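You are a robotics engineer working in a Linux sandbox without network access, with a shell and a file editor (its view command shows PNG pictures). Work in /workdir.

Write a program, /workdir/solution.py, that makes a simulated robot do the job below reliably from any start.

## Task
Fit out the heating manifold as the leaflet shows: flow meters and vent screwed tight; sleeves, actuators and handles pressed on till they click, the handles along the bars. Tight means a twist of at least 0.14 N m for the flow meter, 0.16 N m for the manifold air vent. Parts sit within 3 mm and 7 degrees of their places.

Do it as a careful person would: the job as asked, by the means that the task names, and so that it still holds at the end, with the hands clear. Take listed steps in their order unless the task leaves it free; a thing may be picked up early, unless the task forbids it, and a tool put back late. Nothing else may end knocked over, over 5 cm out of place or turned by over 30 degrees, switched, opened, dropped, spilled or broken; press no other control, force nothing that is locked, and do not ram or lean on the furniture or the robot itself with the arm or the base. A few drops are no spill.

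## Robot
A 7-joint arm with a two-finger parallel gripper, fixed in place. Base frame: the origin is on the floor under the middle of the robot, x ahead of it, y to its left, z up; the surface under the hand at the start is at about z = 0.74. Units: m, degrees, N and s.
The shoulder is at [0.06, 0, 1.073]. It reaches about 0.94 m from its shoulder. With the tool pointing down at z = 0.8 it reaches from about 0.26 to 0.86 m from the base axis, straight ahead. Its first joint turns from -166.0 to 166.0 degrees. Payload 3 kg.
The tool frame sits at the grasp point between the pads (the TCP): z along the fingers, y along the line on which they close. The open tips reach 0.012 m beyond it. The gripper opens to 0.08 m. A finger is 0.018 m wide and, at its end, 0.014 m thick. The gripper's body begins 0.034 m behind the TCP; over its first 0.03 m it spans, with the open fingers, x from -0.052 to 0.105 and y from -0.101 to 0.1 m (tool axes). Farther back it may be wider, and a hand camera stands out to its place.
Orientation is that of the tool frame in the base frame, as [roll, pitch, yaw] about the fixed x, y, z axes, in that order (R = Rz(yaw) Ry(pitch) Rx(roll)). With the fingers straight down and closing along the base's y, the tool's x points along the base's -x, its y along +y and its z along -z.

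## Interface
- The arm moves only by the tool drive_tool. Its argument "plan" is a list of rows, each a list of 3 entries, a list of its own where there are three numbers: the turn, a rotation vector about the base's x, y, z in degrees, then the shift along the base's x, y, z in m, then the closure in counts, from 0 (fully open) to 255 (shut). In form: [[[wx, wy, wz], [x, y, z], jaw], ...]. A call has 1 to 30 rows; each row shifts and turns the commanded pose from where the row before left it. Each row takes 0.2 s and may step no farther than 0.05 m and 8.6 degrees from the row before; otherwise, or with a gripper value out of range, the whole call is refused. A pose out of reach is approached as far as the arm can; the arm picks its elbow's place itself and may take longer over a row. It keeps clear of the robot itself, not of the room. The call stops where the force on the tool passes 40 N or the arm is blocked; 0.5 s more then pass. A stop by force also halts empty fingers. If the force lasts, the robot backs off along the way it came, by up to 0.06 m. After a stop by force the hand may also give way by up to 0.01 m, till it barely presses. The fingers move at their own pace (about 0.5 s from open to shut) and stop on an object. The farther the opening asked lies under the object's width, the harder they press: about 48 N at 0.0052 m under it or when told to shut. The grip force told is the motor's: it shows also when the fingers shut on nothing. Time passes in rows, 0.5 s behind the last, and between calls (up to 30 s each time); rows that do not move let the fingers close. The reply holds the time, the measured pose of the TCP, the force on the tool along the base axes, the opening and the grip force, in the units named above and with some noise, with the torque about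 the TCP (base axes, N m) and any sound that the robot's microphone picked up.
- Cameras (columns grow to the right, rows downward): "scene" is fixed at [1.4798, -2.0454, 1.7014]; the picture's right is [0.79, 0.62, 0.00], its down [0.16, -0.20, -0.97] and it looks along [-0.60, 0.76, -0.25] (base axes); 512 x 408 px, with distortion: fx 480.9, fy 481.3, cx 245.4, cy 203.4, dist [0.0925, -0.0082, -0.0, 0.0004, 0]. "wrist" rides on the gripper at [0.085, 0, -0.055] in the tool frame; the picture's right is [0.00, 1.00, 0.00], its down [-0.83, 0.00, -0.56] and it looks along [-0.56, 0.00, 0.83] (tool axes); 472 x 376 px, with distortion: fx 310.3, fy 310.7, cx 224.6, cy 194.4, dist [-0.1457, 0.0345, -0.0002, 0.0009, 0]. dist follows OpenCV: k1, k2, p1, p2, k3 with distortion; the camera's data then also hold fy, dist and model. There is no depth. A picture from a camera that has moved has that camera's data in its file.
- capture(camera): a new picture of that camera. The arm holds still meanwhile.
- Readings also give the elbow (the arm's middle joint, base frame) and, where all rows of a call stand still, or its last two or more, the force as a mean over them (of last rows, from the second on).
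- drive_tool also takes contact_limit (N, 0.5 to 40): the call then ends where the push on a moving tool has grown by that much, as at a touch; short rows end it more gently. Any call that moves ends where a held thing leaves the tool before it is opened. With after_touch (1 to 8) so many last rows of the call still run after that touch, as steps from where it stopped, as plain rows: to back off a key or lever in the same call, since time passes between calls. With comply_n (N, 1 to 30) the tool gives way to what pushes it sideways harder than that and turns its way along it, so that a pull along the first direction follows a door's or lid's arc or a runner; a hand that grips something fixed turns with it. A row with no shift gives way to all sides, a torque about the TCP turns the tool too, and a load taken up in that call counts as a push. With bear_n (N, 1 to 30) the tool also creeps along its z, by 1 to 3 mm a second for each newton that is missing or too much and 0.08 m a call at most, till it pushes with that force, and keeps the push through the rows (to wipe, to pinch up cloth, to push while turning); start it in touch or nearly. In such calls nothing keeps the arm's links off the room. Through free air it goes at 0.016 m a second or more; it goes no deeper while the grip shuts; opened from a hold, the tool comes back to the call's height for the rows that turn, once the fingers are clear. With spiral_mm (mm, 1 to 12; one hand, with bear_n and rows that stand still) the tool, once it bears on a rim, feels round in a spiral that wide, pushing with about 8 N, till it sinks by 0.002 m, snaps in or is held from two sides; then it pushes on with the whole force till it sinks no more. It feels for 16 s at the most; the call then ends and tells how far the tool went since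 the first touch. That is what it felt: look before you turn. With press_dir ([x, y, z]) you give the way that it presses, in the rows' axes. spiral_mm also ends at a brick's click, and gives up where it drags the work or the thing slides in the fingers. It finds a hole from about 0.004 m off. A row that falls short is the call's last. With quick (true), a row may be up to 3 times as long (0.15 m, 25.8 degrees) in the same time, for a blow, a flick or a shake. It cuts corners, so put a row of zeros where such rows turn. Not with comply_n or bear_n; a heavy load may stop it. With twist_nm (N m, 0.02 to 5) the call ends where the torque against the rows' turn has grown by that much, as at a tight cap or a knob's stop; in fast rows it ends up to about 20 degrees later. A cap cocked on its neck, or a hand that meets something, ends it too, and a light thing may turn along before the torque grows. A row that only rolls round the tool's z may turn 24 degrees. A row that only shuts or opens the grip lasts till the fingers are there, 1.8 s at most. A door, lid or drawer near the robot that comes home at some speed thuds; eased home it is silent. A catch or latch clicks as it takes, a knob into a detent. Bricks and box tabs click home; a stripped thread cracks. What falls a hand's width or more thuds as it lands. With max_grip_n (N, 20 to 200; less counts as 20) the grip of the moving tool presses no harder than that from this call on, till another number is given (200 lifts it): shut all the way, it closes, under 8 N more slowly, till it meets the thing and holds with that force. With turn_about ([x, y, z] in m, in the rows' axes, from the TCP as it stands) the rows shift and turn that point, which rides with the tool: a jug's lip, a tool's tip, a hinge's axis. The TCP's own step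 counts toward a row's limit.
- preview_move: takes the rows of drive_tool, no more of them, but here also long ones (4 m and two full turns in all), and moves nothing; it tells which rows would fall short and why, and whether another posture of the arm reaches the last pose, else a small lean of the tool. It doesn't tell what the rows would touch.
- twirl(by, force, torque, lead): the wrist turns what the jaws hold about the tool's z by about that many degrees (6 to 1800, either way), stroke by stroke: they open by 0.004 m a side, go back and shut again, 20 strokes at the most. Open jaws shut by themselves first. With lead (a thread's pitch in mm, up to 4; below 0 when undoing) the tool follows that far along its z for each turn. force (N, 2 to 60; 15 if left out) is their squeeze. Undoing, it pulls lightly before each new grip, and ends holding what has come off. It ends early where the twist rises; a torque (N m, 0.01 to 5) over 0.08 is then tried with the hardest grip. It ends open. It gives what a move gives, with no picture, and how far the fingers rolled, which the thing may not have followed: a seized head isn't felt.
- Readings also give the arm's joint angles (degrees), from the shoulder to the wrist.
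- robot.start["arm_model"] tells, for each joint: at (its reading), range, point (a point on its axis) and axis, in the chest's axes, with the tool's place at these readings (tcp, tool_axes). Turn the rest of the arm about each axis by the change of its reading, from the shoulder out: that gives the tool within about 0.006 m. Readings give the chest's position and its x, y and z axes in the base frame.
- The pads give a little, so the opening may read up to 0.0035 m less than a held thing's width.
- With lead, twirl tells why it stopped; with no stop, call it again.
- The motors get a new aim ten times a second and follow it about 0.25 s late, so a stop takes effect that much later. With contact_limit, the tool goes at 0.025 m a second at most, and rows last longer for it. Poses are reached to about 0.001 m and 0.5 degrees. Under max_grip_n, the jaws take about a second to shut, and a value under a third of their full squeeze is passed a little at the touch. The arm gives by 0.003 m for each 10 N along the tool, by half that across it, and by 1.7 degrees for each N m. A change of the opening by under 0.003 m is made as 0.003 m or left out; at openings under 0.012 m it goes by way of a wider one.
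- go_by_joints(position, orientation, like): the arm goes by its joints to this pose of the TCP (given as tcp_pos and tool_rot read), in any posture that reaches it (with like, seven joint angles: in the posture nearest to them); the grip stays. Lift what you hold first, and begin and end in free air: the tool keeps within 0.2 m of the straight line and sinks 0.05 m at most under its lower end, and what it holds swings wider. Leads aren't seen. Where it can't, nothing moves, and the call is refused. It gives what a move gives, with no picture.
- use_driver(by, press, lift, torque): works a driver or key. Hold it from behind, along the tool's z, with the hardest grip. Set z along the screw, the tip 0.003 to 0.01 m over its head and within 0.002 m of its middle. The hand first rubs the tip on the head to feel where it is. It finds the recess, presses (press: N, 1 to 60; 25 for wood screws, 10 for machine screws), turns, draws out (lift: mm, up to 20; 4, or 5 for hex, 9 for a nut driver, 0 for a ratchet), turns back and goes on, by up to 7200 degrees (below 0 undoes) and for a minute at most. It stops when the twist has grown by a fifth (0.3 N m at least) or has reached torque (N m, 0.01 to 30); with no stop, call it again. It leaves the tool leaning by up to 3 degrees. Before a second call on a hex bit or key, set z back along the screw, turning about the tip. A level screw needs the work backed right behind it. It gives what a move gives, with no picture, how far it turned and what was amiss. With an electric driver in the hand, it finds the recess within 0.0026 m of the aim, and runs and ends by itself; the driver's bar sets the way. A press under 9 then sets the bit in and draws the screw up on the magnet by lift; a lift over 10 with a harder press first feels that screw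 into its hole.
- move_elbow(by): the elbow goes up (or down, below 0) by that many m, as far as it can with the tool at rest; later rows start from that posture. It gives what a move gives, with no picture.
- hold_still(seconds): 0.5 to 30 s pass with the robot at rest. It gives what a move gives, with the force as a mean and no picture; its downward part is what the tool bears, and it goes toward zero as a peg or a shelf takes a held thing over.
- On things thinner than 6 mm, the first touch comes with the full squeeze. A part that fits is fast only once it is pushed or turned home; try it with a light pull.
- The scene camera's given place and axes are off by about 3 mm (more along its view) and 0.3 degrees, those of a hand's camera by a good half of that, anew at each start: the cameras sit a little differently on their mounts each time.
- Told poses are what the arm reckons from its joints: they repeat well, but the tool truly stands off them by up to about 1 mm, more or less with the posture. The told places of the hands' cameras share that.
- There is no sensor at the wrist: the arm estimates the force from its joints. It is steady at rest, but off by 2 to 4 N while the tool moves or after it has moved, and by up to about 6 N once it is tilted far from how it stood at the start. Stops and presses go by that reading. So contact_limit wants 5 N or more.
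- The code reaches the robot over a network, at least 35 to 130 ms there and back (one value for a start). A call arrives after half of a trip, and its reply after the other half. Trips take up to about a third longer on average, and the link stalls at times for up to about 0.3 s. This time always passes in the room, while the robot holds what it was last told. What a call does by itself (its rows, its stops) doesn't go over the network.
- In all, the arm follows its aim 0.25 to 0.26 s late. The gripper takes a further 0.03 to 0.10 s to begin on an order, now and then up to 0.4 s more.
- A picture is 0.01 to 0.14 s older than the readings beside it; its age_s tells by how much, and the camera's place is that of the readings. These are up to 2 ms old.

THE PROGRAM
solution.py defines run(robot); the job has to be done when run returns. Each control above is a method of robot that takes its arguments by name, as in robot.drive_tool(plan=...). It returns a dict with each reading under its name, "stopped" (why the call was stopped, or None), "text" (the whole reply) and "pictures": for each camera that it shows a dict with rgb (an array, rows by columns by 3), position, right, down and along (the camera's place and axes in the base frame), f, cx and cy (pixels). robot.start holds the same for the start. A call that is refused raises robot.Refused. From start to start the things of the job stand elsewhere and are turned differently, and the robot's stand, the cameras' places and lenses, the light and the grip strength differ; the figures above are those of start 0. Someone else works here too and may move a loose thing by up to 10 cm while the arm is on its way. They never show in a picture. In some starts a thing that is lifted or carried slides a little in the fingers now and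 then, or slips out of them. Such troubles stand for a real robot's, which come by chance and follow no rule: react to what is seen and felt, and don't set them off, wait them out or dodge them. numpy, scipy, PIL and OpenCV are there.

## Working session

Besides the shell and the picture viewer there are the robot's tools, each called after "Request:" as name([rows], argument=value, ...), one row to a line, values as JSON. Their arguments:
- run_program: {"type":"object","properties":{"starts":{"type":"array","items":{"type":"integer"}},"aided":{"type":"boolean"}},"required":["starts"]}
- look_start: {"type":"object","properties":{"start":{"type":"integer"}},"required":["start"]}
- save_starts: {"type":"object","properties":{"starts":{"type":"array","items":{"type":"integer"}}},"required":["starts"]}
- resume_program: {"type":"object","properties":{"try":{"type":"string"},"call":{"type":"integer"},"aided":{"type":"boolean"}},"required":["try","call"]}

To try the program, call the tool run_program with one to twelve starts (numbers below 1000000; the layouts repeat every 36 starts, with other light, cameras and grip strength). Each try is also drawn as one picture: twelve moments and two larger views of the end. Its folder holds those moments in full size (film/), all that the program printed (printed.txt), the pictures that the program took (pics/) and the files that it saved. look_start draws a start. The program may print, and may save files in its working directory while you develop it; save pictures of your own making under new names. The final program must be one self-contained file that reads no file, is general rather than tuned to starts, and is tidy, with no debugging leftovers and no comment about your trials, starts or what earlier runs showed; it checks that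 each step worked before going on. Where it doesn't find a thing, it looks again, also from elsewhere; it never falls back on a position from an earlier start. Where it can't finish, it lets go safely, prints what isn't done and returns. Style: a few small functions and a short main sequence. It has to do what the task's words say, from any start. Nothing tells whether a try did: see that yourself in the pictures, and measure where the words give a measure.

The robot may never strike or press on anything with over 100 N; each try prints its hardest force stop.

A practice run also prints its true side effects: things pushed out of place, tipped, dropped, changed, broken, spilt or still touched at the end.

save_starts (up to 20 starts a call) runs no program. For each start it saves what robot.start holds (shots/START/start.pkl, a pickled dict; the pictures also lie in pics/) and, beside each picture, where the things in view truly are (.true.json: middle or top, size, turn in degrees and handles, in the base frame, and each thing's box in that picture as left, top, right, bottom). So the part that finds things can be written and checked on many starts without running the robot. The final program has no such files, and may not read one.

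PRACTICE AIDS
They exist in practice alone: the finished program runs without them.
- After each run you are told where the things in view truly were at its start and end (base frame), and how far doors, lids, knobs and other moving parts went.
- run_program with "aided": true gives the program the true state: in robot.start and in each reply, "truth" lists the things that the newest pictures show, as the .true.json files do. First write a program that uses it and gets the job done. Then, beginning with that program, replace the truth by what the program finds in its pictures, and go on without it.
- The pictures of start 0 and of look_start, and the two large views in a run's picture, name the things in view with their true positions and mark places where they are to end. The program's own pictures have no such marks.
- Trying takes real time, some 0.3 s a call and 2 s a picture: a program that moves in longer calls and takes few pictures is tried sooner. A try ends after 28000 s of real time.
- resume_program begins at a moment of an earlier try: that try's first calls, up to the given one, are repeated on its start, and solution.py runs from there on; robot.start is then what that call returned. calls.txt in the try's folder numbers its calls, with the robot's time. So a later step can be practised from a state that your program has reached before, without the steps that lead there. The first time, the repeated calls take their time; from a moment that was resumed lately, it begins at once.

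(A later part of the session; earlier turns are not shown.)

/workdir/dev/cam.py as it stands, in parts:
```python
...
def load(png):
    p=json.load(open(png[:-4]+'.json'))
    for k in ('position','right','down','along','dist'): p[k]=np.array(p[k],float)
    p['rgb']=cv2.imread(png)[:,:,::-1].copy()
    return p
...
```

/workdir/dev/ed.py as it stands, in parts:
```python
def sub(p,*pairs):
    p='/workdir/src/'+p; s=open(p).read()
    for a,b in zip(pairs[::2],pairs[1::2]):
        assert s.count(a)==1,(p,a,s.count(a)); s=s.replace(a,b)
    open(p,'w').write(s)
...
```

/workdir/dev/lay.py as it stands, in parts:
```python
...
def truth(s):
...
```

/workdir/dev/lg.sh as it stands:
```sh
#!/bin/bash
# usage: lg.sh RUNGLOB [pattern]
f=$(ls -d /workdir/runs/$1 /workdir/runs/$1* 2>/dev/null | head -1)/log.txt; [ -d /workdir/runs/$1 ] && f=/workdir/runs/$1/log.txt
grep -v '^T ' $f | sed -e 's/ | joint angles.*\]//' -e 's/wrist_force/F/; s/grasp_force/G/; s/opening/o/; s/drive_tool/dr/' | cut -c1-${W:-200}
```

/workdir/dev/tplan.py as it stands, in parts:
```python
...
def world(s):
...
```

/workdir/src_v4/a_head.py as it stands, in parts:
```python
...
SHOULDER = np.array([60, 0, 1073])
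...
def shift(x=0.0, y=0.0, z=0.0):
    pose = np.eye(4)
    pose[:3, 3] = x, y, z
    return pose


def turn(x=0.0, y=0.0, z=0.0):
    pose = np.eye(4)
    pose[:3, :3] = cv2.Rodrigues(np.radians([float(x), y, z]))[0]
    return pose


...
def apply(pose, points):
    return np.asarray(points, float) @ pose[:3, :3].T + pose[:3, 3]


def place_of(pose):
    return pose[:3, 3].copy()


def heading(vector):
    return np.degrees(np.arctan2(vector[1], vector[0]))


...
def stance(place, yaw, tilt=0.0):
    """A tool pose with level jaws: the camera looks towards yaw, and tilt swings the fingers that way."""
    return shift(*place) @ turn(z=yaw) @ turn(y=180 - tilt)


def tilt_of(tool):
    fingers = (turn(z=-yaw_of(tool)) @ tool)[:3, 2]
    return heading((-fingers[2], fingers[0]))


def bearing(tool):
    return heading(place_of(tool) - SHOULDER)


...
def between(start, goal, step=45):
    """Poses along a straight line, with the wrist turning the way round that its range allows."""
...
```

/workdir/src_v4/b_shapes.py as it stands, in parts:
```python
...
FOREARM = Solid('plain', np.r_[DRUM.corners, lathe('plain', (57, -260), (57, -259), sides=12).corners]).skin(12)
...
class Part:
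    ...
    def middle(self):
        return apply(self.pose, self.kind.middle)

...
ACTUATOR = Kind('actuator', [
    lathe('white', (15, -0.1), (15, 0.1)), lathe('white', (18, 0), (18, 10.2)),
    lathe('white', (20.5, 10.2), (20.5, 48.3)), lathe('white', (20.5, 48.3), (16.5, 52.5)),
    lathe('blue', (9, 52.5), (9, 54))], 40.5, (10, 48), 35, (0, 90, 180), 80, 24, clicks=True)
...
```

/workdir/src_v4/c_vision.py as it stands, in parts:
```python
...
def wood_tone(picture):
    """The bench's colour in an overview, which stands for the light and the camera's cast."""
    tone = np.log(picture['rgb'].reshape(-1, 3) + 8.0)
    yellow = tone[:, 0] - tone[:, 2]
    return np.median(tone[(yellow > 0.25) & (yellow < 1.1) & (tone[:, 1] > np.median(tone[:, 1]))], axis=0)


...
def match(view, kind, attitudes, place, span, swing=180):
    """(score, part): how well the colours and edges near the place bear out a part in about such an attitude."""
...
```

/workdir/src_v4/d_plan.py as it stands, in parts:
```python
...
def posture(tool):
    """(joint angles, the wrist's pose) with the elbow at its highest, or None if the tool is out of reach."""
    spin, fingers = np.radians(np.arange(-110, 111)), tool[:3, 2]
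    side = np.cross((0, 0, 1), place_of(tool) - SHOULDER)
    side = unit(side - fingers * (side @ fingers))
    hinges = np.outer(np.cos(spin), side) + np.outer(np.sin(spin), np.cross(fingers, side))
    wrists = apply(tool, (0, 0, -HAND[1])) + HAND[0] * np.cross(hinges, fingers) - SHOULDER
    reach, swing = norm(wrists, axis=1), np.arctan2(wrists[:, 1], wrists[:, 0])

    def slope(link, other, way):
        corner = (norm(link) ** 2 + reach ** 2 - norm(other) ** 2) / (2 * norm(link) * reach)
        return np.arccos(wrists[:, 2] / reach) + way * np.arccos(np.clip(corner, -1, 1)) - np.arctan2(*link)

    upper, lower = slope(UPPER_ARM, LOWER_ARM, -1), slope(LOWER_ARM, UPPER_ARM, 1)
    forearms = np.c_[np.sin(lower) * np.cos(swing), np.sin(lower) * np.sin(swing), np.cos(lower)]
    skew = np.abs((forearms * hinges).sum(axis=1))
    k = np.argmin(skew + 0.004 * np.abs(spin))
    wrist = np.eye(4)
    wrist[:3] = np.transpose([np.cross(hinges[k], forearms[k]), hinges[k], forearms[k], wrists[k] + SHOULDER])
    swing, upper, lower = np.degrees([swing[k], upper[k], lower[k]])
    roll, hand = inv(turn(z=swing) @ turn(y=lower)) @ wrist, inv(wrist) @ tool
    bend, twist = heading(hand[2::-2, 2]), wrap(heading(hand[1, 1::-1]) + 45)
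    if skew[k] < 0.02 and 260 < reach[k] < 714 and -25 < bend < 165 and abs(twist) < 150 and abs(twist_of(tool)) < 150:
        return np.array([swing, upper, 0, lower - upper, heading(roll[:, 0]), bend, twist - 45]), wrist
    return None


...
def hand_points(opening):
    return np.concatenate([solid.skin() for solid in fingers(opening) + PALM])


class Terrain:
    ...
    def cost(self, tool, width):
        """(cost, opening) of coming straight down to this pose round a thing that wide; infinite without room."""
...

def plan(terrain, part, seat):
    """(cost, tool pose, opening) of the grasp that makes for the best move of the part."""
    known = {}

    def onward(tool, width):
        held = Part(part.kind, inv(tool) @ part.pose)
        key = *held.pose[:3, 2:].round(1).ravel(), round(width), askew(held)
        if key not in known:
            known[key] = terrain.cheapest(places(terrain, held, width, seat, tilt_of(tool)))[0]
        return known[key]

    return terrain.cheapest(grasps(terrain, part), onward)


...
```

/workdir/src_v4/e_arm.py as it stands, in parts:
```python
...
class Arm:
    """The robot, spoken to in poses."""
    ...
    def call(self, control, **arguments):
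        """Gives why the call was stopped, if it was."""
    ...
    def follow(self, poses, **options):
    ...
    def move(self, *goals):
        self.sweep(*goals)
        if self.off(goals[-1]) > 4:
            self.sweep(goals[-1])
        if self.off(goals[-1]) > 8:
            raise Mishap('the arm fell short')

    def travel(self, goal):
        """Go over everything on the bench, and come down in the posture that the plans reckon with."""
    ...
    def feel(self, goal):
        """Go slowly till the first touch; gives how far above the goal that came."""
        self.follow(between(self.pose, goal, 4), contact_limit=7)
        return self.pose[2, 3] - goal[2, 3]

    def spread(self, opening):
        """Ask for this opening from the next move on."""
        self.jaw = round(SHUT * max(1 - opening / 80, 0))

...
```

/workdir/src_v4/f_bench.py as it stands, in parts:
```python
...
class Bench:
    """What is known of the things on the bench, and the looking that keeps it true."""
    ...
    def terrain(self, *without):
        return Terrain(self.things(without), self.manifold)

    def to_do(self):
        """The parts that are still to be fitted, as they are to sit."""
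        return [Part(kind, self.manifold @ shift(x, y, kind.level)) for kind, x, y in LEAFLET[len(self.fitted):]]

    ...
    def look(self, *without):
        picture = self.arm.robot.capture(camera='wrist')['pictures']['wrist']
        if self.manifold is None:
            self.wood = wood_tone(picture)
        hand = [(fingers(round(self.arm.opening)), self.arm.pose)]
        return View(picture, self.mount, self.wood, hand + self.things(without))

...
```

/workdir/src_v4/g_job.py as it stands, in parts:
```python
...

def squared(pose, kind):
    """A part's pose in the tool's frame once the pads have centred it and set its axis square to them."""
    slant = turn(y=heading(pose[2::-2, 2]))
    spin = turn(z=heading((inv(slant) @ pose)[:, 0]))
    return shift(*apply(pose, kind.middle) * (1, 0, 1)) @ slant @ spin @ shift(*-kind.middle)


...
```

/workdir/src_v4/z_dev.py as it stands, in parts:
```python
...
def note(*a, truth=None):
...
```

```bash
cd /workdir; W=230 dev/lg.sh 017_start14 | grep -n -E "MISHAP" | cut -c1-150; W=200 dev/lg.sh 017_start14 | awk '/left the tool/{c++} c==0{buf[NR%14]=$0} c==1&&!d{for(i=NR-13;i<NR;i++)print buf[i%14]; d=1} c>=1&&n<30{print;n++}'
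```

```text
100:# MISHAP the actuator is not where it was seen
462:# MISHAP stopped in row 5: the held thing left the tool; the commanded pose is now the measured one
542:# MISHAP there is no room to take the actuator
572:# MISHAP there is no room to take the actuator
599:# MISHAP there is no room to take the actuator
628:# MISHAP there is no room to take the actuator
647:    note('MISHAP', trouble)  #DEV
282 go_by_joints {'position': [0.3047650142343407, 0.33335347328687226, 0.97], 'orientation': [180.0, 0.0, -85.13247674645834], 'like': [53.7119979845237, -14.287752311586686, 0.0, 150.93484030941914,
283 dr {'plan': 3} t=1055.4 p=[305.2, 333.4, 841.0] r=[180.0, -0.1, -85.2] F: [-0.9, 0.2, 0.2] | o: 0.059 | G: 0.0
284 capture
# identify actuator 0:1.88 89:0.88 179:1.06 0:1.87 <304.7 333.0 740.1 y3.1 l0.0> | err [0.7, -0.0, 0.1] yaw -130.0 tilt 0
# exposure 1
# plan actuator 3.97 <304.7 333.0 775.1 y94.9 l180> 0.00 59
285 dr {'plan': 2} t=1057.9 p=[305.3, 332.5, 819.8] r=[180.0, -0.1, -85.2] F: [-0.2, -0.2, 0.7] | o: 0.059 | G: 0.1
286 dr {'plan': 1} t=1058.7 p=[304.8, 333.7, 819.5] r=[179.8, 0.4, -85.1] F: [-0.3, -0.5, 0.3] | o: 0.059 | G: 0.1
287 dr {'plan': 1} t=1059.5 p=[304.3, 332.2, 820.4] r=[180.0, -0.1, -85.2] F: [-0.5, 0.3, 0.2] | o: 0.059 | G: 0.0
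288 dr {'plan': 1} t=1060.3 p=[304.9, 333.5, 820.3] r=[180.0, -0.1, -85.2] F: [-0.1, 0.1, 0.2] | o: 0.059 | G: 0.0
289 dr {'plan': 12, 'contact_limit': 7} t=1063.4 p=[305.2, 333.7, 774.3] r=[-180.0, -0.1, -85.1] F: [0.0, 1.3, 1.7] | o: 0.059 | G: 0.1
290 dr {'plan': 1, 'max_grip_n': 45} t=1064.9 p=[305.2, 333.7, 774.2] r=[-179.6, 0.0, -85.0] F: [0.0, 0.4, 0.8] | mean force: [0.05, 0.64, 1.12] | o: 0.041 | G: 36.3
291 dr {'plan': 2} t=1065.9 p=[305.0, 333.5, 780.8] r=[-179.6, 0.1, -85.0] F: [-0.9, 0.2, -0.3] | o: 0.041 | G: 35.9
292 dr {'plan': 22} t=1067.5 p=[324.1, 334.8, 863.2] r=[179.7, 0.2, -82.2] F: [-0.4, 1.4, -0.6] | o: 0.0 | G: 28.3 | stopped in row 5: the held thing left the tool; the commanded pose is now the measu
# MISHAP stopped in row 5: the held thing left the tool; the commanded pose is now the measured one
293 dr {'plan': 1} t=1068.7 p=[324.0, 334.8, 863.0] r=[179.7, 0.1, -82.2] F: [-0.3, 1.2, -0.5] | mean force: [-0.24, 1.27, -0.45] | o: 0.011 | G: 0.1
294 dr {'plan': 6} t=1070.5 p=[323.8, 333.8, 970.4] r=[179.7, 0.2, -82.2] F: [-1.0, -0.4, -1.5] | o: 0.011 | G: 0.0
295 dr {'plan': 8} t=1074.2 p=[612.6, 359.4, 969.2] r=[-179.9, -10.1, -45.3] F: [-1.4, 1.1, 0.4] | o: 0.0799 | G: 0.1
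296 dr {'plan': 1} t=1075.2 p=[614.3, 357.4, 932.9] r=[-179.9, -10.1, -45.3] F: [-1.6, -0.6, -0.6] | o: 0.0799 | G: 0.0
297 capture
# on seat actuator -0.11 -0.13 -0.14
298 dr {'plan': 12} t=1079.4 p=[232.9, 625.9, 1067.6] r=[179.6, -34.1, -44.5] F: [-2.2, -0.3, -0.6] | o: 0.0799 | G: 0.0
299 dr {'plan': 1} t=1081.0 p=[230.0, 626.0, 1066.2] r=[-179.9, -34.3, -45.3] F: [-1.4, -0.5, -0.6] | o: 0.0799 | G: 0.1
300 capture
# identify red thermometer 0:2.02 42:1.81 89:0.70 179:1.17 0:2.01 <370.1 696.5 758.0 y-75.6 l0.0> | err [1.1, 0.5, -0.1] yaw -76.0 tilt 0
# identify blue thermometer 0:2.16 42:1.92 90:-0.23 179:0.86 0:2.13 <386.1 630.2 758.0 y-74.8 l0.0> | err [1.1, 0.2, -0.1] yaw -76.0 tilt 0
# identify actuator 0:2.06 89:1.16 179:1.62 <314.9 335.1 740.1 y2.4 l0.0> | err [0.9, 1.1, 0.0] yaw -133.0 tilt 0
# identify blue handle 0:0.91 90:0.62 179:0.65 <321.2 307.6 740.0 y104.6 l0.0>
# identify red handle 0:0.65 89:0.59 179:0.66 <156.6 283.4 740.0 y157.8 l0.0>
# identify red handle 0:0.87 90:0.83 179:0.58 <120.8 311.3 740.0 y147.8 l0.0>
# identify red handle 0:0.53 90:0.62 179:0.47 <106.6 328.5 740.0 y53.8 l0.0>
301 dr {'plan': 14} t=1092.6 p=[655.7, 244.2, 1066.6] r=[-179.9, -33.7, -45.2] F: [-3.7, -1.7, -1.8] | o: 0.0799 | G: 0.0
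302 dr {'plan': 1} t=1093.5 p=[654.4, 243.0, 1066.1] r=[179.9, -34.3, -45.2] F: [-2.0, -1.2, -1.5] | o: 0.0799 | G: 0.0
303 capture
# identify actuator 0:1.96 90:1.28 179:1.57 <776.8 371.9 740.1 y-0.2 l0.0> | err [0.8, -0.1, 0.1] yaw -10.0 tilt 0
# identify actuator 0:2.01 90:1.27 179:1.49 <949.7 250.2 740.1 y0.1 l0.0> | err [1.7, 0.2, 0.1] yaw -43.0 tilt 0
# identify actuator 0:0.53 90:0.89 179:0.69 <389.8 25.8 760.5 y22.6 l90> | err [65.2, -283.4, -6.5] yaw -133.0 tilt 0
# identify actuator 0:0.37 90:0.43 179:0.63 <560.8 -100.5 794.0 y177.9 l180> | err [246.8, -434.5, 0.1] yaw -133.0 tilt 0
# identify actuator 0:0.61 90:0.31 179:0.40 <595.3 103.0 740.1 y3.0 l0.0> | err [-180.7, -269.0, 0.1] yaw -10.0 tilt 0
# identify blue handle 0:1.74 89:1.12 179:1.41 <590.4 93.4 740.0 y110.1 l0.0> | err [1.4, 0.4, -0.3] yaw -69.0 tilt 0
# identify blue handle 0:0.79 90:0.64 179:0.81 <977.7 254.1 740.0 y4.4 l0.0> | err [388.7, 161.1, -0.2] yaw -69.0 tilt 0
# identify red handle 0:1.88 90:1.34 179:1.72 <473.7 152.5 740.0 y112.2 l0.0> | err [0.7, 0.5, -0.3] yaw -71.0 tilt 0
# identify red handle 0:0.75 89:0.71 179:0.64 <347.5 95.3 740.0 y114.1 l0.0> | err [-125.5, -56.7, -0.3] yaw -71.0 tilt 0
```

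View /workdir/runs/017_start14/film.png

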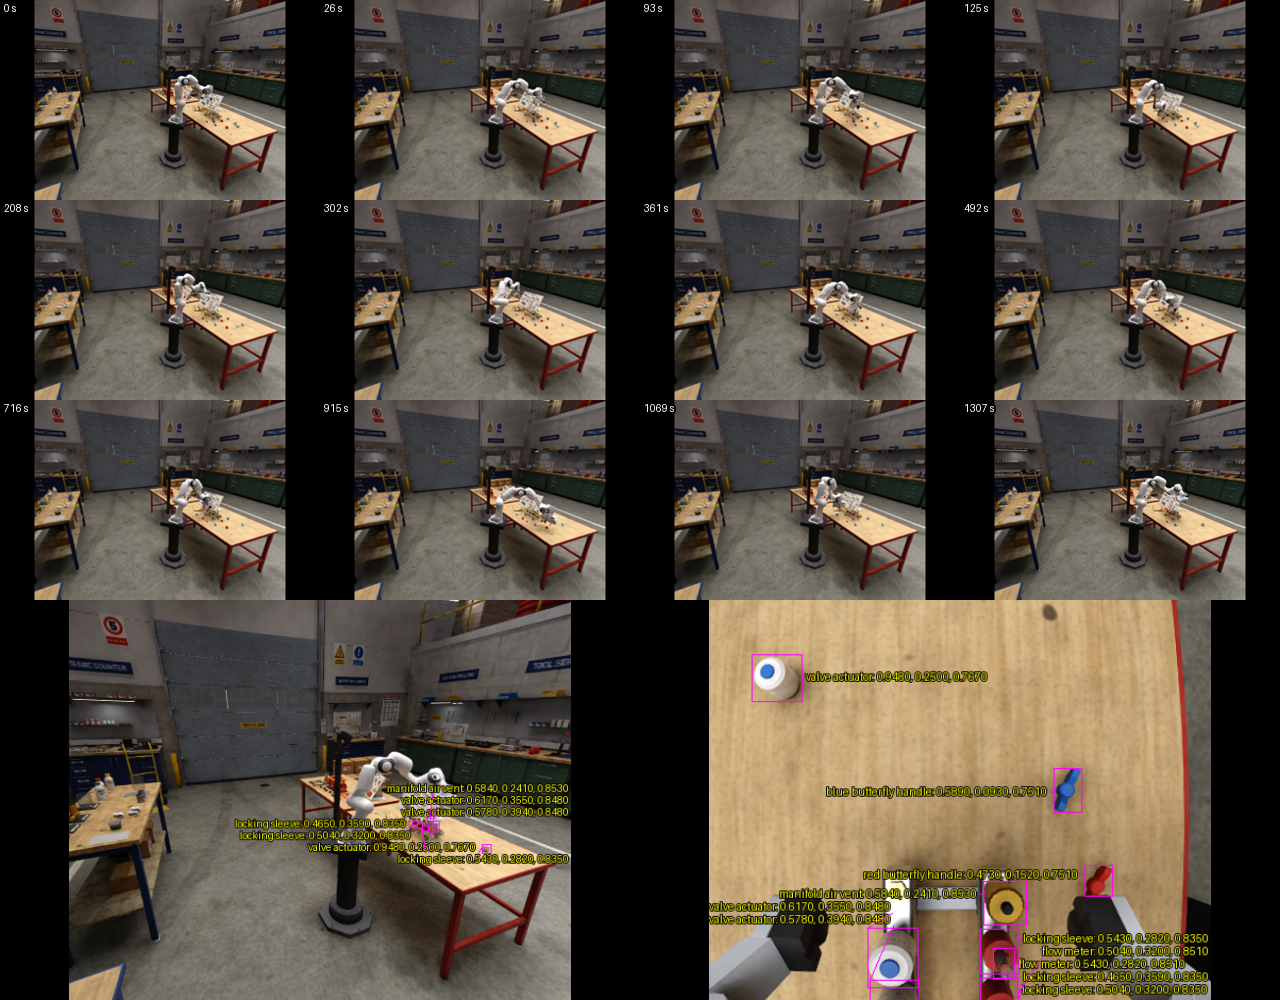

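```bash
cd /workdir; W=170 dev/lg.sh 017_start14 | sed -n 1,135p | grep -E "actuator|MISHAP" | grep -v -E "0:0\.[0-9]+ (89|90):0" | head -20; cd dev; cat lay.py; python3 - <<'E'
from lay import *
for s in range(20):
    T=truth(s)
    r=sorted([(round(np.hypot(t['centre'][0]*1000-60,t['centre'][1]*1000)),t['name'].split()[-1][:3]) for t in T if any(k in t['name'] for k in ('actuator','sleeve','handle','insert','meter','vent'))],reverse=True)
    print(s,r[:4], r[-2:])
E
```

```text
# identify actuator 0:1.96 90:1.26 179:1.57 <776.7 371.9 740.1 y-0.1 l0.0> | err [0.7, -0.1, 0.1] yaw -10.0 tilt 0
# identify actuator 0:2.09 90:1.32 179:1.72 <859.2 248.8 740.1 y-1.4 l0.0> | err [1.2, -0.2, 0.1] yaw -46.0 tilt 0
# identify actuator 0:2.07 90:1.27 179:1.66 <877.0 172.5 740.1 y1.3 l0.0> | err [1.0, -0.5, 0.1] yaw -71.0 tilt 0
# plan actuator 402.17 <859.2 248.8 776.1 y-165.1 l160> -20.00 59
# identify actuator 0:0.00 89:-0.00 179:0.00 0:-0.00 <844.3 250.4 740.1 y-2.3 l0.0> | err [-79.7, 0.4, 0.1] yaw -42.0 tilt 0
# MISHAP the actuator is not where it was seen
# identify actuator 0:1.95 90:1.28 179:1.57 <776.8 372.1 740.1 y-0.3 l0.0> | err [0.8, 0.1, 0.1] yaw -10.0 tilt 0
# identify actuator 0:1.98 90:1.28 179:1.45 <949.6 250.6 740.1 y0.8 l0.0> | err [1.6, 0.6, 0.1] yaw -43.0 tilt 0
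# identify actuator 0:2.02 89:1.25 179:1.62 <877.0 172.9 740.1 y0.8 l0.0> | err [1.0, -0.1, 0.1] yaw -71.0 tilt 0
from lib import *
def truth(s):
    out={}
    for f in glob.glob(f'/workdir/shots/{s}/**/*.true.json',recursive=True):
        t=json.load(open(f)); t=t if isinstance(t,list) else t['things']
        for x in t: out[(x['name'],tuple(x['centre']))]=x
    for f in glob.glob(f'/workdir/runs/007_start{s}/printed.txt'):
        for l in open(f):
            if l.startswith('TRUTH'):
                for x in json.loads(l[6:]): out[(x['name'],tuple(x['centre']))]=x
    for f in glob.glob(f'/workdir/runs/01[01]_start{s}/log.txt'):
        n=0
        for l in open(f):
            if l.startswith('T ') and n<7:
                n+=1
                for x in json.loads(l[2:]): out[(x['name'],tuple(x['centre']))]=x
    return list(out.values())
MAN={s:shift(541,355,740)@turn(z=-45) for s in range(20)}
for s in (1,9,13,15): MAN[s]=shift(635,-130.5,740)@turn(z=-90)
MAN[16]=shift(473,424,740)@turn(z=-45)
if __name__=='__main__':
    import matplotlib; matplotlib.use('Agg'); import matplotlib.pyplot as plt
0 [(872, 'act'), (811, 'act'), (762, 'act'), (695, 'sle')] [(495, 'ins'), (476, 'han')]
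1 [(889, 'act'), (841, 'act'), (792, 'act'), (715, 'sle')] [(472, 'ins'), (470, 'ins')]
2 [(881, 'act'), (796, 'act'), (718, 'act'), (679, 'sle')] [(524, 'met'), (493, 'ins')]
3 [(805, 'act'), (790, 'act'), (773, 'act'), (752, 'the')] [(561, 'sle'), (486, 'han')]
4 [(818, 'act'), (806, 'act'), (718, 'act'), (716, 'sle')] [(509, 'ins'), (483, 'ins')]
5 [(842, 'act'), (827, 'act'), (762, 'ven'), (753, 'the')] [(585, 'sle'), (529, 'han')]
6 [(897, 'act'), (823, 'act'), (821, 'act'), (799, 'sle')] [(561, 'ins'), (549, 'ins')]
7 [(876, 'act'), (859, 'act'), (771, 'han'), (766, 'act')] [(569, 'ins'), (558, 'han')]
8 [(836, 'act'), (816, 'act'), (776, 'the'), (747, 'act')] [(586, 'ins'), (490, 'han')]
9 [(863, 'act'), (806, 'act'), (781, 'act'), (725, 'the')] [(567, 'ins'), (494, 'han')]
10 [(844, 'act'), (838, 'act'), (787, 'sle'), (731, 'act')] [(456, 'ins'), (455, 'ins')]
11 [(874, 'act'), (829, 'act'), (772, 'sle'), (763, 'the')] [(502, 'sle'), (501, 'han')]
12 [(886, 'act'), (794, 'act'), (760, 'act'), (758, 'sle')] [(583, 'ins'), (571, 'ins')]
13 [(884, 'act'), (868, 'act'), (781, 'sle'), (736, 'act')] [(447, 'ins'), (434, 'ins')]
14 [(836, 'act'), (834, 'act'), (807, 'act'), (678, 'sle')] [(537, 'han'), (440, 'han')]
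15 [(838, 'act'), (738, 'the'), (736, 'ven'), (736, 'act')] [(601, 'han'), (598, 'ins')]
16 [(810, 'act'), (805, 'act'), (791, 'act'), (751, 'ven')] [(546, 'han'), (448, 'han')]
17 [(841, 'act'), (830, 'act'), (813, 'act'), (772, 'sle')] [(612, 'han'), (512, 'han')]
18 [(840, 'act'), (809, 'sle'), (801, 'act'), (791, 'the')] [(622, 'han'), (480, 'han')]
19 [(846, 'act'), (791, 'act'), (765, 'sle'), (758, 'act')] [(545, 'met'), (535, 'met')]
```

```bash
cd /workdir; ls runs | tr '\n' ' '; for d in runs/01[0-7]_*; do n=$(grep -v '^T ' $d/log.txt 2>/dev/null | grep -n -m1 "MISHAP.*not where" | cut -d: -f1); [ -n "$n" ] && { echo "== $d line $n"; grep -v '^T ' $d/log.txt | head -$n | grep -E "^# plan" | awk '{print $3,$4,$5,$6,$7}' | uniq | tail -2 | tr '\n' ';'; echo; grep -v '^T ' $d/log.txt | head -$n | grep -c max_grip; grep -v '^T ' $d/log.txt | sed -n "$((n-2))p" | cut -c1-150; }; done; python3 - <<'E'
import pickle,glob
for s in range(20):
    d=pickle.load(open(f'/workdir/shots/{s}/start.pkl','rb'))
    if s==0: print(d.keys())
    print(s,d.get('chest position'), d['arm_model']['joints'][1]['point'] if 'joints' in d['arm_model'] else '', end=' | ')
E
```

```text
002_start1 003_start15 004_start15 005_start15 006_start15 007_start0 007_start1 007_start11 007_start13 007_start16 007_start3 007_start5 007_start6 007_start7 007_start8 008_start15 009_start0 010_start0 011_start10 011_start11 011_start12 011_start2 011_start3 011_start4 011_start5 011_start7 012_start36 012_start41 012_start46 012_start47 013_start16 014_start0 014_start1 014_start16 014_start4 015_start1 015_start11 015_start16 015_start6 016_start16 016_start4 016_start8 016_start9 017_start10 017_start13 017_start14 017_start15 017_start17 017_start18 017_start19 017_start5 == runs/014_start0 line 167
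actuator 426.74 <880.0 298.2 775.1;actuator 390.92 <793.9 344.6 775.1;
1
71 capture
== runs/014_start1 line 303
flow meter 4.84 <572.4 165.0;flow meter 30.40 <591.0 97.8;
8
198 capture
== runs/014_start16 line 561
valve insert 77.13 <252.9 578.5;valve insert 80.89 <317.9 558.4;
4
161 capture
== runs/014_start4 line 1053
blue handle 5.63 <632.1 56.6;red handle 552.23 <-146.8 659.8;
19
693 capture
== runs/015_start1 line 356
flow meter 3.71 <571.9 165.4;flow meter 19.60 <592.1 98.9;
8
# identify flow meter 0:0.48 99:0.94 0:0.81 <589.3 96.9 758.0 y-68.2 l0.0> | err [-0.7, -3.1, -0.0] yaw -74.0 tilt 0
== runs/015_start16 line 299
flow meter 3.73 <272.8 643.9;flow meter 18.31 <339.5 623.0;
5
# identify flow meter 0:0.47 99:0.95 0:0.18 <355.9 601.4 772.7 y56.6 l99> | err [3.2, -13.3, -7.2] yaw -17.0 tilt 0
== runs/016_start16 line 395
actuator 20.79 <813.4 236.6 775.1;actuator 92.33 <736.2 435.7 775.1;
11
# identify actuator 0:0.76 90:0.59 179:0.64 0:0.42 <737.4 453.8 740.1 y0.0 l0.0> | err [3.4, -24.2, 0.1] yaw -48.0 tilt 0
== runs/016_start4 line 397
valve insert 2402.22 <331.4 416.3;valve insert 518.98 <318.3 230.3;
6
# identify valve insert 0:0.00 90:-0.48 90:0.00 <301.9 237.8 751.7 y-75.2 l90> | err [-16.4, 37.7, 1.7] yaw -86.0 tilt 90
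== runs/016_start9 line 482
sleeve 4.86 <450.0 -213.4 773.1;actuator 3.25 <450.6 18.3 775.1;
13
# identify actuator 0:-0.03 90:0.45 179:-0.07 0:-0.20 <464.5 30.2 760.5 y149.1 l90> | err [32.0, 48.9, -7.5] yaw -101.0 tilt 0
== runs/017_start10 line 95
actuator 402.36 <868.1 218.7 775.1;actuator 407.80 <826.4 353.5 775.1;
1
# identify actuator 0:0.00 90:-0.04 179:-0.00 0:0.00 <823.0 338.9 740.1 y3.2 l0.0> | err [-49.0, 16.9, 0.1] yaw -83.0 tilt 0
== runs/017_start14 line 100
sleeve 398.92 <569.4 188.3 772.1;actuator 402.17 <859.2 248.8 776.1;
1
# identify actuator 0:0.00 89:-0.00 179:0.00 0:-0.00 <844.3 250.4 740.1 y-2.3 l0.0> | err [-79.7, 0.4, 0.1] yaw -42.0 tilt 0
== runs/017_start17 line 70
actuator 413.27 <877.4 199.2 775.1;
0
# identify actuator 0:0.00 89:-0.00 179:0.00 0:0.00 <867.6 200.8 740.1 y4.0 l0.0> | err [-3.4, 56.8, -0.9] yaw -59.0 tilt 0
dict_keys(['stopped', 'text', 'clock', 'tcp_pos', 'tool_rot', 'wrist_force', 'wrist_torque', 'opening', 'grasp_force', 'joint angles', 'elbow', 'chest position', 'chest axes', 'pictures', 'arm_model'])
0 [-0.0, 0.0, 1.073]  | 1 [-0.0001, -0.0001, 1.0731]  | 2 [0.0001, 0.0, 1.073]  | 3 [0.0001, -0.0001, 1.073]  | 4 [-0.0002, -0.0001, 1.073]  | 5 [0.0, -0.0001, 1.0731]  | 6 [-0.0, -0.0001, 1.0733]  | 7 [-0.0002, 0.0, 1.073]  | 8 [-0.0, -0.0001, 1.073]  | 9 [-0.0001, -0.0002, 1.073]  | 10 [0.0001, -0.0001, 1.0727]  | 11 [0.0, -0.0001, 1.073]  | 12 [0.0, 0.0002, 1.073]  | 13 [-0.0001, -0.0001, 1.0731]  | 14 [-0.0, 0.0001, 1.073]  | 15 [0.0001, 0.0002, 1.0728]  | 16 [0.0001, 0.0001, 1.073]  | 17 [0.0001, 0.0001, 1.0732]  | 18 [-0.0, 0.0, 1.073]  | 19 [0.0001, 0.0, 1.0731]  | 
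```

```bash
cd /workdir/dev; cat > mv.py <<'E'
from lay import *
import re
for d in sorted(glob.glob('/workdir/runs/01[0-9]_*')):
    s=int(d.split('start')[1])%36
    try: L=open(d+'/log.txt').read().split('\n')
    except: continue
    init=truth(s); seen=[]; grips=[]; out=[]
    first={}
    for l in L:
        if l.startswith('T '):
            for t in json.loads(l[2:]):
                if not any(k in t['name'] for k in ('actuator','sleeve','handle')): continue
                c=np.array(t['centre'])*1000
                if c[2]>775 or t['tilt']: continue
                if not any(n==t['name'] and norm(c-p)<8 for n,p,_ in seen): seen.append((t['name'],c,len(grips)))
        m=re.search(r"max_grip_n.* p=\[([-\d.]+), ([-\d.]+)",l)
        if m: grips.append(np.array([float(m.group(1)),float(m.group(2))]))
    for i,(n,c,g) in enumerate(seen):
        if not any(norm(c[:2]-q)<25 for q in grips):
            for n2,c2,g2 in seen[i+1:]:
                if n2==n and norm(c2-c)<105 and g2>0: out.append('%s %s->%s d%.0f R%.0f->%.0f grips%d'%(n.split()[-1],c[:2].round(),c2[:2].round(),norm(c2-c),np.hypot(c[0]-60,c[1]),np.hypot(c2[0]-60,c2[1]),g2))
    if out: print(d.split('/')[-1],out)
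E
python3 mv.py
```

```text
011_start11 ['sleeve [520. 202.]->[555. 192.] d36 R502->531 grips7']
011_start12 ['actuator [897. 291.]->[974. 347.] d95 R886->978 grips5']
011_start7 ['handle [401. 179.]->[439. 152.] d47 R385->408 grips8']
012_start36 ['handle [510. 155.]->[514. 174.] d19 R476->486 grips5']
014_start0 ['actuator [794. 345.]->[714. 401.] d98 R811->767 grips1']
014_start1 ['actuator [450. -54.]->[450.  20.] d74 R394->391 grips3']
016_start16 ['actuator [736. 438.]->[734. 478.] d40 R805->826 grips11', 'actuator [736. 438.]->[733. 528.] d90 R805->855 grips11', 'actuator [734. 478.]->[733. 528.] d50 R826->855 grips11']
016_start9 ['actuator [450.  19.]->[419. -42.] d68 R390->361 grips13', 'actuator [450.  19.]->[410. -59.] d88 R390->355 grips13']
017_start10 ['actuator [826. 354.]->[872. 322.] d56 R844->874 grips1', 'actuator [826. 354.]->[900. 303.] d90 R844->893 grips1', 'actuator [872. 322.]->[900. 303.] d34 R874->893 grips1']
017_start14 ['actuator [858. 249.]->[924. 250.] d66 R836->899 grips1', 'actuator [858. 249.]->[948. 250.] d90 R836->923 grips1', 'actuator [924. 250.]->[948. 250.] d24 R899->923 grips1']
```

```bash
cd /workdir/dev; cat > trk.py <<'E'
from lay import *
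import re
d,name,x,y=sys.argv[1],sys.argv[2],float(sys.argv[3]),float(sys.argv[4])
last=None; prev=[]; c0=np.array([x,y])
for l in open('/workdir/runs/'+d+'/log.txt'):
    if l.startswith('T '):
        ts=[np.array(t['centre'])*1000 for t in json.loads(l[2:]) if name in t['name']]
        ts=[c for c in ts if norm(c[:2]-c0)<(8 if last is None else 110)]
        if ts:
            c=min(ts,key=lambda c:norm(c[:2]-c0))
            if last is None or norm(c-last)>3:
                print('\n'.join(prev[-int(sys.argv[5]):]) if last is not None else ''); print('   POS',c.round())
            last=c; prev=[]; c0=c[:2]
    elif not l.startswith('#'):
        m=re.match(r'(\d+) (\w+).* t=(\S+) p=(\[.*?\]) r=(\[.*?\])',l)
        if m: prev.append(' '.join(m.groups()))
E
python3 trk.py 011_start12 actuator 897 291 8 | head -30;  python3 trk.py 017_start14 actuator 858 249 8 | head -24
```

```text
   POS [897. 291. 767.]
145 drive_tool 259.9 [897.6, 291.9, 841.2] [180.0, -40.2, 20.2]
   POS [953. 332. 768.]

   POS [974. 347. 767.]

   POS [858. 249. 767.]
44 drive_tool 123.0 [409.9, 226.5, 792.1] [179.7, -9.6, -45.4]
45 drive_tool 125.1 [410.4, 226.6, 772.1] [-179.8, -9.8, -45.0]
46 drive_tool 126.1 [410.3, 226.6, 772.1] [-179.8, -9.8, -45.0]
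47 drive_tool 127.3 [410.5, 225.8, 791.9] [-179.8, -9.8, -45.0]
48 drive_tool 128.4 [409.8, 226.6, 837.1] [-179.8, -9.7, -45.0]
49 drive_tool 161.7 [859.0, 248.6, 969.9] [-179.8, -19.7, 14.8]
50 go_by_joints 163.1 [859.1, 248.8, 970.3] [180.0, -19.9, 14.8]
51 drive_tool 164.5 [859.4, 248.7, 840.8] [179.9, -19.9, 14.8]
   POS [924. 250. 767.]
53 drive_tool 166.8 [859.2, 248.8, 840.8] [179.9, -19.9, 14.8]
54 drive_tool 168.8 [858.7, 249.3, 970.2] [179.9, -19.8, 14.8]
55 drive_tool 171.8 [614.6, 357.9, 969.7] [-179.8, -10.3, -45.2]
56 drive_tool 172.8 [613.3, 358.0, 921.4] [179.9, -10.2, -45.1]
   POS [948. 250. 767.]
```

```bash
cd /workdir/dev; cat > far.py <<'E'
from tplan import *
R0=[np.hypot(t['centre'][0]*1000-60,t['centre'][1]*1000) for s in range(20) for t in truth(s) if 'actuator' in t['name']]
a=np.radians(np.arange(360)); R=np.array([np.hypot(r+92*np.cos(a),92*np.sin(a)) for r in R0])
print([(k,round((R>k).mean(),3)) for k in (890,900,905,910,915,920,930,945,960)])
j=world(14); j.fitted=j.to_do()[:12]; j.loose=[]
for r in (880,890,895,900,905,910,915,920):
    p=Part(ACTUATOR,shift(60+r*np.cos(.27),r*np.sin(.27),740)); j.loose=[p]
    c,tool,o=plan(j.terrain(p),p,None)
    print(r,c,None if tool is None else (round(tilt_of(tool)),(inv(tool)@p.pose)[:3,3].round(),round(tool[2,3]),round(norm(place_of(posture(tool)[1])-SHOULDER),1)))
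E
python3 far.py; python3 -c "
import pickle;d=pickle.load(open('/workdir/shots/0/start.pkl','rb'));print(d['arm_model'])"
```

```text
[(890, np.float64(0.199)), (900, np.float64(0.159)), (905, np.float64(0.142)), (910, np.float64(0.127)), (915, np.float64(0.113)), (920, np.float64(0.099)), (930, np.float64(0.068)), (945, np.float64(0.044)), (960, np.float64(0.024))]
880 433.6539276697469 (-35, array([-20.,   0.,  29.]), 775, np.float64(712.0))
890 454.41325898751256 (-40, array([-23.,  -0.,  36.]), 782, np.float64(710.0))
895 462.1952825364338 (-40, array([-22.,  -0.,  39.]), 784, np.float64(711.8))
900 inf None
905 inf None
910 inf None
915 inf None
920 inf None
{'at': [74.99, -23.32, 1.64, 148.04, 0.84, 55.26, 75.98], 'range': [[-164.0, 164.0], [-99.0, 99.0], [-164.0, 164.0], [6.0, 174.0], [-164.0, 164.0], [-33.0, 179.0], [-209.0, 119.0]], 'point': [[0.06, 0.0, 0.0], [0.06, 0.0, 0.0], [0.0276, -0.1208, 0.2902], [0.0449, -0.0471, 0.3228], [0.1313, 0.3051, 0.1719], [0.1313, 0.3051, 0.1719], [0.1525, 0.3906, 0.0649]], 'axis': [[0.0, 0.0, 1.0], [-0.9659, 0.259, 0.0], [-0.1025, -0.3824, 0.9183], [-0.9723, 0.2335, -0.0113], [0.1982, 0.7977, -0.5696], [-0.9704, 0.2417, 0.0007], [-0.0006, 0.0005, -1.0]], 'slides': [False, False, False, False, False, False, False], 'tcp': [0.1524, 0.3906, -0.0351], 'tool_axes': [[-1.0, -0.0006, 0.0006], [-0.0006, 1.0, 0.0005], [-0.0006, 0.0005, -1.0]]}
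```

```bash
cd /workdir/dev; cat > far2.py <<'E'
from tplan import *
away=15.7
res=[]
for swing in range(-60,61,10):
  for tilt in range(-45,-86,-5):
    for side in (1,-1):
        best=None
        for r in range(880,960,2):
            tool=stance(turn(z=away)[:3,0]*r+(60,0,794),away+180+swing,tilt)@shift(9,side*47,-12)
            p=posture(tool)
            if p: best=r,p[0].round(),round(min(apply(tool,hand_points(80))[:,2].min(),apply(p[1],FOREARM)[:,2].min()))
        if best: res.append((best[0],swing,tilt,side,best[1].tolist(),best[2]))
for r in sorted(res,reverse=True)[:22]: print(r)
E
python3 far2.py; cat ../runs/017_start14/calls.txt | sed -n 56,80p | cut -c1-120
```

```text
(920, -40, -65, 1, [17.0, 79.0, 0.0, 42.0, -89.0, 37.0, -71.0], 778)
(918, -30, -60, 1, [13.0, 79.0, 0.0, 42.0, -85.0, 24.0, -80.0], 784)
(918, -40, -60, 1, [17.0, 79.0, 0.0, 42.0, -81.0, 35.0, -78.0], 784)
(916, -30, -50, 1, [13.0, 79.0, 0.0, 41.0, -60.0, 24.0, -104.0], 792)
(916, -30, -55, 1, [13.0, 79.0, 0.0, 42.0, -73.0, 23.0, -91.0], 786)
(916, -40, -55, 1, [16.0, 78.0, 0.0, 42.0, -71.0, 34.0, -86.0], 790)
(914, -30, -65, 1, [14.0, 77.0, 0.0, 45.0, -100.0, 26.0, -67.0], 778)
(914, -40, -50, 1, [16.0, 78.0, 0.0, 42.0, -62.0, 34.0, -94.0], 794)
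(912, -20, -50, 1, [11.0, 80.0, 0.0, 42.0, -53.0, 15.0, -118.0], 781)
(912, -30, -45, 1, [14.0, 78.0, 0.0, 42.0, -49.0, 26.0, -114.0], 794)
(910, -20, -45, 1, [12.0, 80.0, 0.0, 42.0, -40.0, 18.0, -130.0], 794)
(910, -20, -55, 1, [10.0, 80.0, 0.0, 42.0, -72.0, 13.0, -100.0], 776)
(910, -40, -45, 1, [16.0, 77.0, 0.0, 42.0, -53.0, 35.0, -102.0], 794)
(908, -10, -50, 1, [11.0, 82.0, 0.0, 41.0, -33.0, 7.0, -144.0], 778)
(908, -50, -55, 1, [19.0, 78.0, 0.0, 42.0, -69.0, 45.0, -81.0], 790)
(906, -10, -45, 1, [12.0, 81.0, 0.0, 42.0, -20.0, 13.0, -156.0], 794)
(906, -50, -50, 1, [19.0, 77.0, 0.0, 42.0, -61.0, 44.0, -87.0], 794)
(906, -50, -65, 1, [20.0, 77.0, 0.0, 46.0, -84.0, 48.0, -67.0], 778)
(904, -10, -55, 1, [9.0, 83.0, 0.0, 41.0, -55.0, 3.0, -123.0], 758)
(904, -20, -60, 1, [10.0, 78.0, 0.0, 44.0, -94.0, 13.0, -78.0], 784)
(904, -50, -45, 1, [18.0, 77.0, 0.0, 41.0, -53.0, 44.0, -94.0], 794)
(904, -50, -60, 1, [20.0, 76.0, 0.0, 47.0, -78.0, 46.0, -72.0], 784)
56 172.8 s drive_tool
57 172.9 s capture
58 176.7 s drive_tool
59 177.5 s drive_tool
60 177.7 s capture
61 190.1 s drive_tool
62 191.6 s go_by_joints
63 192.4 s drive_tool
64 192.6 s capture
65 207.7 s drive_tool
66 208.5 s drive_tool
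67 208.6 s capture
68 242.0 s drive_tool
69 243.1 s go_by_joints
70 244.4 s drive_tool
71 244.6 s capture
72 264.0 s drive_tool
73 264.9 s drive_tool
74 268.0 s drive_tool
75 269.5 s drive_tool
76 270.5 s drive_tool
77 277.2 s drive_tool
78 277.4 s capture
79 279.0 s drive_tool
80 279.9 s drive_tool
```

```bash
cd /workdir; cat dev/build.py; ls dev; W=150 dev/lg.sh 017_start14 | grep -E "measured|^# board" | head -3; W=130 dev/lg.sh 017_start14 | sed -n 100,112p
```

```text
import glob,sys
final=len(sys.argv)>1 and sys.argv[1]=='final'
s=''.join(open(f).read() for f in sorted(glob.glob('/workdir/src/[a-y]_*.py')))
if final: s=''.join(l for l in s.splitlines(True) if '#DEV' not in l)
else:
    s+=open('/workdir/src/z_dev.py').read()
    for f in sys.argv[1:]: s+=open(f).read()
compile(s,'solution.py','exec'); open('/workdir/solution.py','w').write(s); print(len(s.splitlines()),'lines')
base.py
build.py
cam.py
data.py
dims.py
ed.py
fallen.py
far.py
far2.py
fposes.py
ik.py
inhand.py
inhand_try.py
lay.py
lg.sh
lib.py
mc.py
meas.py
moves.py
mv.py
pv.py
rl.py
sh.py
slides.py
t.py
t1.py
t2.py
t3.py
t4.py
t5.py
t6.py
t7.py
t8.py
th.py
th2.py
tid.py
tm.py
tm2.py
tm3.py
tplan.py
trk.py
tsurvey.py
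x_drop.py
x_short.py
# measured <541.3 357.2 740.0 y-45.1 l0.0> [0.29, 0.38, -0.24, 0.16, 0.08, 0.05]
# board 0.61 <319.3 614.2 758.0 y-75.0 l0.0>
# MISHAP stopped in row 5: the held thing left the tool; the commanded pose is now the measured one
# MISHAP the actuator is not where it was seen
53 dr {'plan': 1} t=166.8 p=[859.2, 248.8, 840.8] r=[179.9, -19.9, 14.8] F: [-1.6, -1.0, 0.4] | mean force: [-1.64, -0.95, 0.38] |
54 dr {'plan': 7} t=168.8 p=[858.7, 249.3, 970.2] r=[179.9, -19.8, 14.8] F: [-2.5, -0.1, -0.4] | o: 0.0702 | G: 0.1
55 dr {'plan': 10} t=171.8 p=[614.6, 357.9, 969.7] r=[-179.8, -10.3, -45.2] F: [-0.7, -0.7, -0.2] | o: 0.0799 | G: 0.0
56 dr {'plan': 2} t=172.8 p=[613.3, 358.0, 921.4] r=[179.9, -10.2, -45.1] F: [-1.6, 0.0, -0.6] | o: 0.0799 | G: 0.1
57 capture
# on seat valve insert 0.95 0.99 0.76
58 dr {'plan': 13} t=176.7 p=[231.3, 625.6, 1066.5] r=[179.7, -34.0, -44.9] F: [-0.8, -0.5, -1.6] | o: 0.0799 | G: 0.2
59 dr {'plan': 1} t=177.5 p=[231.8, 627.2, 1067.9] r=[-179.8, -34.1, -45.3] F: [-1.0, -0.8, -2.3] | o: 0.0799 | G: 0.0
60 capture
# identify valve insert 0:1.43 90:1.06 0:1.43 <238.2 664.5 758.0 y-77.7 l0.0> | err [1.2, 0.5, -0.1] yaw -76.0 tilt 0
# identify valve insert 0:1.65 90:0.95 0:1.64 <253.9 597.8 758.0 y-59.3 l0.0> | err [0.9, -0.2, -0.1] yaw -59.0 tilt 0
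# identify valve insert 0:1.53 90:1.05 0:1.54 <269.9 531.7 758.0 y-101.9 l0.0> | err [0.9, -0.3, -0.1] yaw -42.0 tilt 0
```

```bash
cd /workdir/dev; python3 - <<'E'
from ed import *
sub('d_plan.py','''def plan(terrain, part, seat):''','''def rake(terrain, part):
    """The tool pose that sets one fingertip on a part beyond the jaws' reach, as far over its top as can be."""
    away, top = heading(part.middle - SHOULDER), apply(part.pose, part.kind.corners)[:, 2].max()
    for beyond, swing, tilt in product(range(12, -16, -3), (40, 30, 20), (-65, -60, -55, -50)):
        tip = apply(shift(*part.middle[:2], top) @ turn(z=away), (beyond, 0, 0))
        tool = stance(tip, away + 180 - swing, tilt) @ shift(9, 47, -12)
        if terrain.cost(tool, 80)[0] < np.inf:
            return tool
    return None


def plan(terrain, part, seat):''')
sub('d_plan.py','260 < reach[k] < 714','260 < reach[k] < 717')
sub('g_job.py','''def squared(pose, kind):''','''def draw_in(arm, tool):
    """Bear lightly on a far part with one fingertip, and draw it towards the robot."""
    back = turn(z=bearing(tool))[:3, 0] * -1
    arm.spread(80)
    arm.travel(shift(*back * 12 + (0, 0, 25)) @ tool)
    arm.move(shift(z=8) @ tool)
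    if arm.feel(shift(z=-6) @ tool) > 1:
        arm.follow(between(arm.pose, shift(*back * 45) @ arm.pose, 3), bear_n=7, press_dir=[0, 0, -1])
    arm.move(shift(*back * 30 + (0, 0, 40)) @ arm.pose)


def squared(pose, kind):''')
E
cat > x_rake.py <<'E'

def _run(robot):
    arm=Arm(robot); b=Bench(arm); b.manifold=shift(541.3,357.2,740)@turn(z=-45.1)
    b.wood=wood_tone(arm.robot.capture(camera='wrist')['pictures']['wrist'])
    p=Part(ACTUATOR,shift(949,250.4,740)); b.loose=[p]
    tool=rake(b.terrain(p),p); note('rake',tool,tilt_of(tool),posture(tool)[0], apply(tool,(-9,-47,12)))
    back = turn(z=bearing(tool))[:3, 0] * -1
    arm.spread(80)
    arm.travel(shift(*back * 12 + (0, 0, 25)) @ tool)
    arm.move(shift(z=8) @ tool); b.look()
    g=arm.feel(shift(z=-6) @ tool); note('gap',g); b.look()
    for k in range(3):
        arm.follow(between(arm.pose, shift(*back * 16) @ arm.pose, 3), bear_n=7, press_dir=[0, 0, -1]); b.look()
    arm.move(shift(*back * 30 + (0, 0, 40)) @ arm.pose); b.look()
    arm.call('hold_still',seconds=5); b.look()
E
cd ..; python3 dev/build.py dev/x_rake.py
```

```text
1404 lines
```

Request:
resume_program(try="017_start14", call=59, aided=true)

```text
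start 14: the program ran to its end; ended at 204 s after 19 calls; force stops 0; side effects: none; picture: runs/018_start14/film.png
truly, at the start (base frame, m): valve actuator middle [0.776, 0.372, 0.767], turned -10.0 degrees; locking sleeve middle [0.569, 0.189, 0.755], turned -34.0 degrees; valve actuator middle [0.858, 0.249, 0.767], turned -46.0 degrees; locking sleeve middle [0.685, 0.259, 0.755], turned -11.0 degrees; valve actuator middle [0.876, 0.173, 0.767], turned -71.0 degrees; locking sleeve middle [0.734, 0.076, 0.755], turned -65.0 degrees; red butterfly handle middle [0.473, 0.152, 0.751], turned -71.0 degrees; blue butterfly handle middle [0.589, 0.093, 0.751], turned -69.0 degrees
truly, at the end (base frame, m): valve actuator middle [0.776, 0.372, 0.767], turned -10.0 degrees; locking sleeve middle [0.41, 0.227, 0.755], turned 176.0 degrees; valve actuator middle [0.9, 0.257, 0.761], turned -77.0 degrees; locking sleeve middle [0.685, 0.259, 0.755], turned -11.0 degrees; valve actuator middle [0.883, 0.172, 0.767], turned -78.0 degrees; locking sleeve middle [0.734, 0.076, 0.755], turned -65.0 degrees
real 77 s
```

```bash
cd /workdir; W=250 dev/lg.sh 018_start14; python3 - <<'E'
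import json
for l in open('/workdir/runs/018_start14/log.txt'):
    if l.startswith('T '): print([(t['centre'],t['tilt']) for t in json.loads(l[2:]) if 'actuator' in t['name']])
E
cd dev; python3 - <<'E'
from lib import *
fs=sorted(glob.glob('/workdir/runs/018_start14/pics/*wrist.png'))[-7:]
ims=[cv2.imread(f) for f in fs]; ims+=[ims[0]*0]
cv2.imwrite('/tmp/a.png',cv2.resize(np.vstack([np.hstack(ims[:4]),np.hstack(ims[4:8])]),None,fx=.75,fy=.75,interpolation=cv2.INTER_AREA))
E
```

```text
1 capture
# rake <924.3 210.0 807.8 y155.7 l120> -60.00 [16.73, 81.97, 0.0, 36.9, -77.53, 35.53, -81.58] [949.0, 250.4, 794.0]
2 dr {'plan': 19} t=183.0 p=[912.3, 209.1, 969.8] r=[180.0, -60.2, -24.1] F: [-2.6, 2.0, -2.0] | o: 0.0799 | G: 0.1
3 go_by_joints {'position': [0.9126493643108011, 0.2071427153422826, 0.97], 'orientation': [180.0, -59.99999999999997, -24.269340837732447], 'like': [16.84354890410572, 55.72116539859418, 0.0, 61.30001715381391, -75.85810547465621, 36.05725305174824,
4 dr {'plan': 4} t=186.8 p=[912.5, 207.3, 832.2] r=[-179.8, -60.0, -24.5] F: [-3.8, -1.1, -1.4] | o: 0.0799 | G: 0.1
5 dr {'plan': 1} t=187.7 p=[924.1, 210.0, 816.5] r=[-179.9, -60.0, -24.4] F: [-3.9, -0.6, -1.1] | o: 0.0799 | G: 0.1
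6 capture
7 dr {'plan': 4, 'contact_limit': 7} t=189.4 p=[925.5, 209.9, 809.1] r=[-179.5, -60.1, -24.7] F: [-3.9, 0.8, 1.2] | o: 0.0799 | G: 0.1 | stopped in row 4: the force on the tool changed by as much as was asked; the commanded pose now lies on the row's
# gap 7.31
8 capture
9 dr {'plan': 6, 'bear_n': 7, 'press_dir': [0, 0, -1]} t=191.4 p=[910.4, 207.6, 809.2] r=[-179.2, -60.4, -24.9] F: [-0.3, 1.2, 5.7] | o: 0.0799 | G: 0.1
10 capture
11 dr {'plan': 6, 'bear_n': 7, 'press_dir': [0, 0, -1]} t=193.4 p=[894.0, 204.6, 808.5] r=[-178.8, -60.3, -25.0] F: [-3.7, 3.1, 4.9] | o: 0.0799 | G: 0.1
12 capture
13 dr {'plan': 6, 'bear_n': 7, 'press_dir': [0, 0, -1]} t=195.3 p=[880.1, 197.8, 807.5] r=[178.0, -60.6, -22.2] F: [-0.6, -1.0, 8.7] | o: 0.0799 | G: 0.1
14 capture
15 dr {'plan': 2} t=197.2 p=[849.1, 191.2, 842.9] r=[179.5, -60.0, -23.7] F: [-3.6, 0.3, -1.1] | o: 0.0799 | G: 0.1
16 dr {'plan': 1} t=198.1 p=[851.1, 190.5, 847.9] r=[178.2, -60.6, -22.5] F: [-4.0, 0.2, -1.3] | o: 0.0799 | G: 0.0
17 capture
18 hold_still {'seconds': 5} t=203.8 p=[851.1, 190.6, 847.7] r=[178.3, -60.6, -22.6] F: [-4.1, 0.1, -1.2] | mean force: [-4.08, 0.18, -1.22] | o: 0.0799 | G: 0.2
19 capture
[([0.776, 0.372, 0.767], 0), ([0.948, 0.25, 0.767], 0), ([0.876, 0.173, 0.767], 0)]
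[([0.776, 0.372, 0.767], 0), ([0.948, 0.25, 0.767], 0), ([0.876, 0.173, 0.767], 0)]
[([0.776, 0.372, 0.767], 0), ([0.948, 0.25, 0.767], 0), ([0.876, 0.173, 0.767], 0)]
[([0.776, 0.372, 0.767], 0), ([0.945, 0.25, 0.769], 7), ([0.876, 0.173, 0.767], 0)]
[([0.776, 0.372, 0.767], 0), ([0.935, 0.249, 0.772], 24), ([0.876, 0.173, 0.767], 0)]
[([0.776, 0.372, 0.767], 0), ([0.927, 0.245, 0.773], 40), ([0.87, 0.171, 0.77], 11)]
[([0.776, 0.372, 0.767], 0), ([0.9, 0.257, 0.761], 90), ([0.883, 0.172, 0.767], 0)]
[([0.776, 0.372, 0.767], 0), ([0.9, 0.257, 0.761], 90), ([0.883, 0.172, 0.767], 0)]
```

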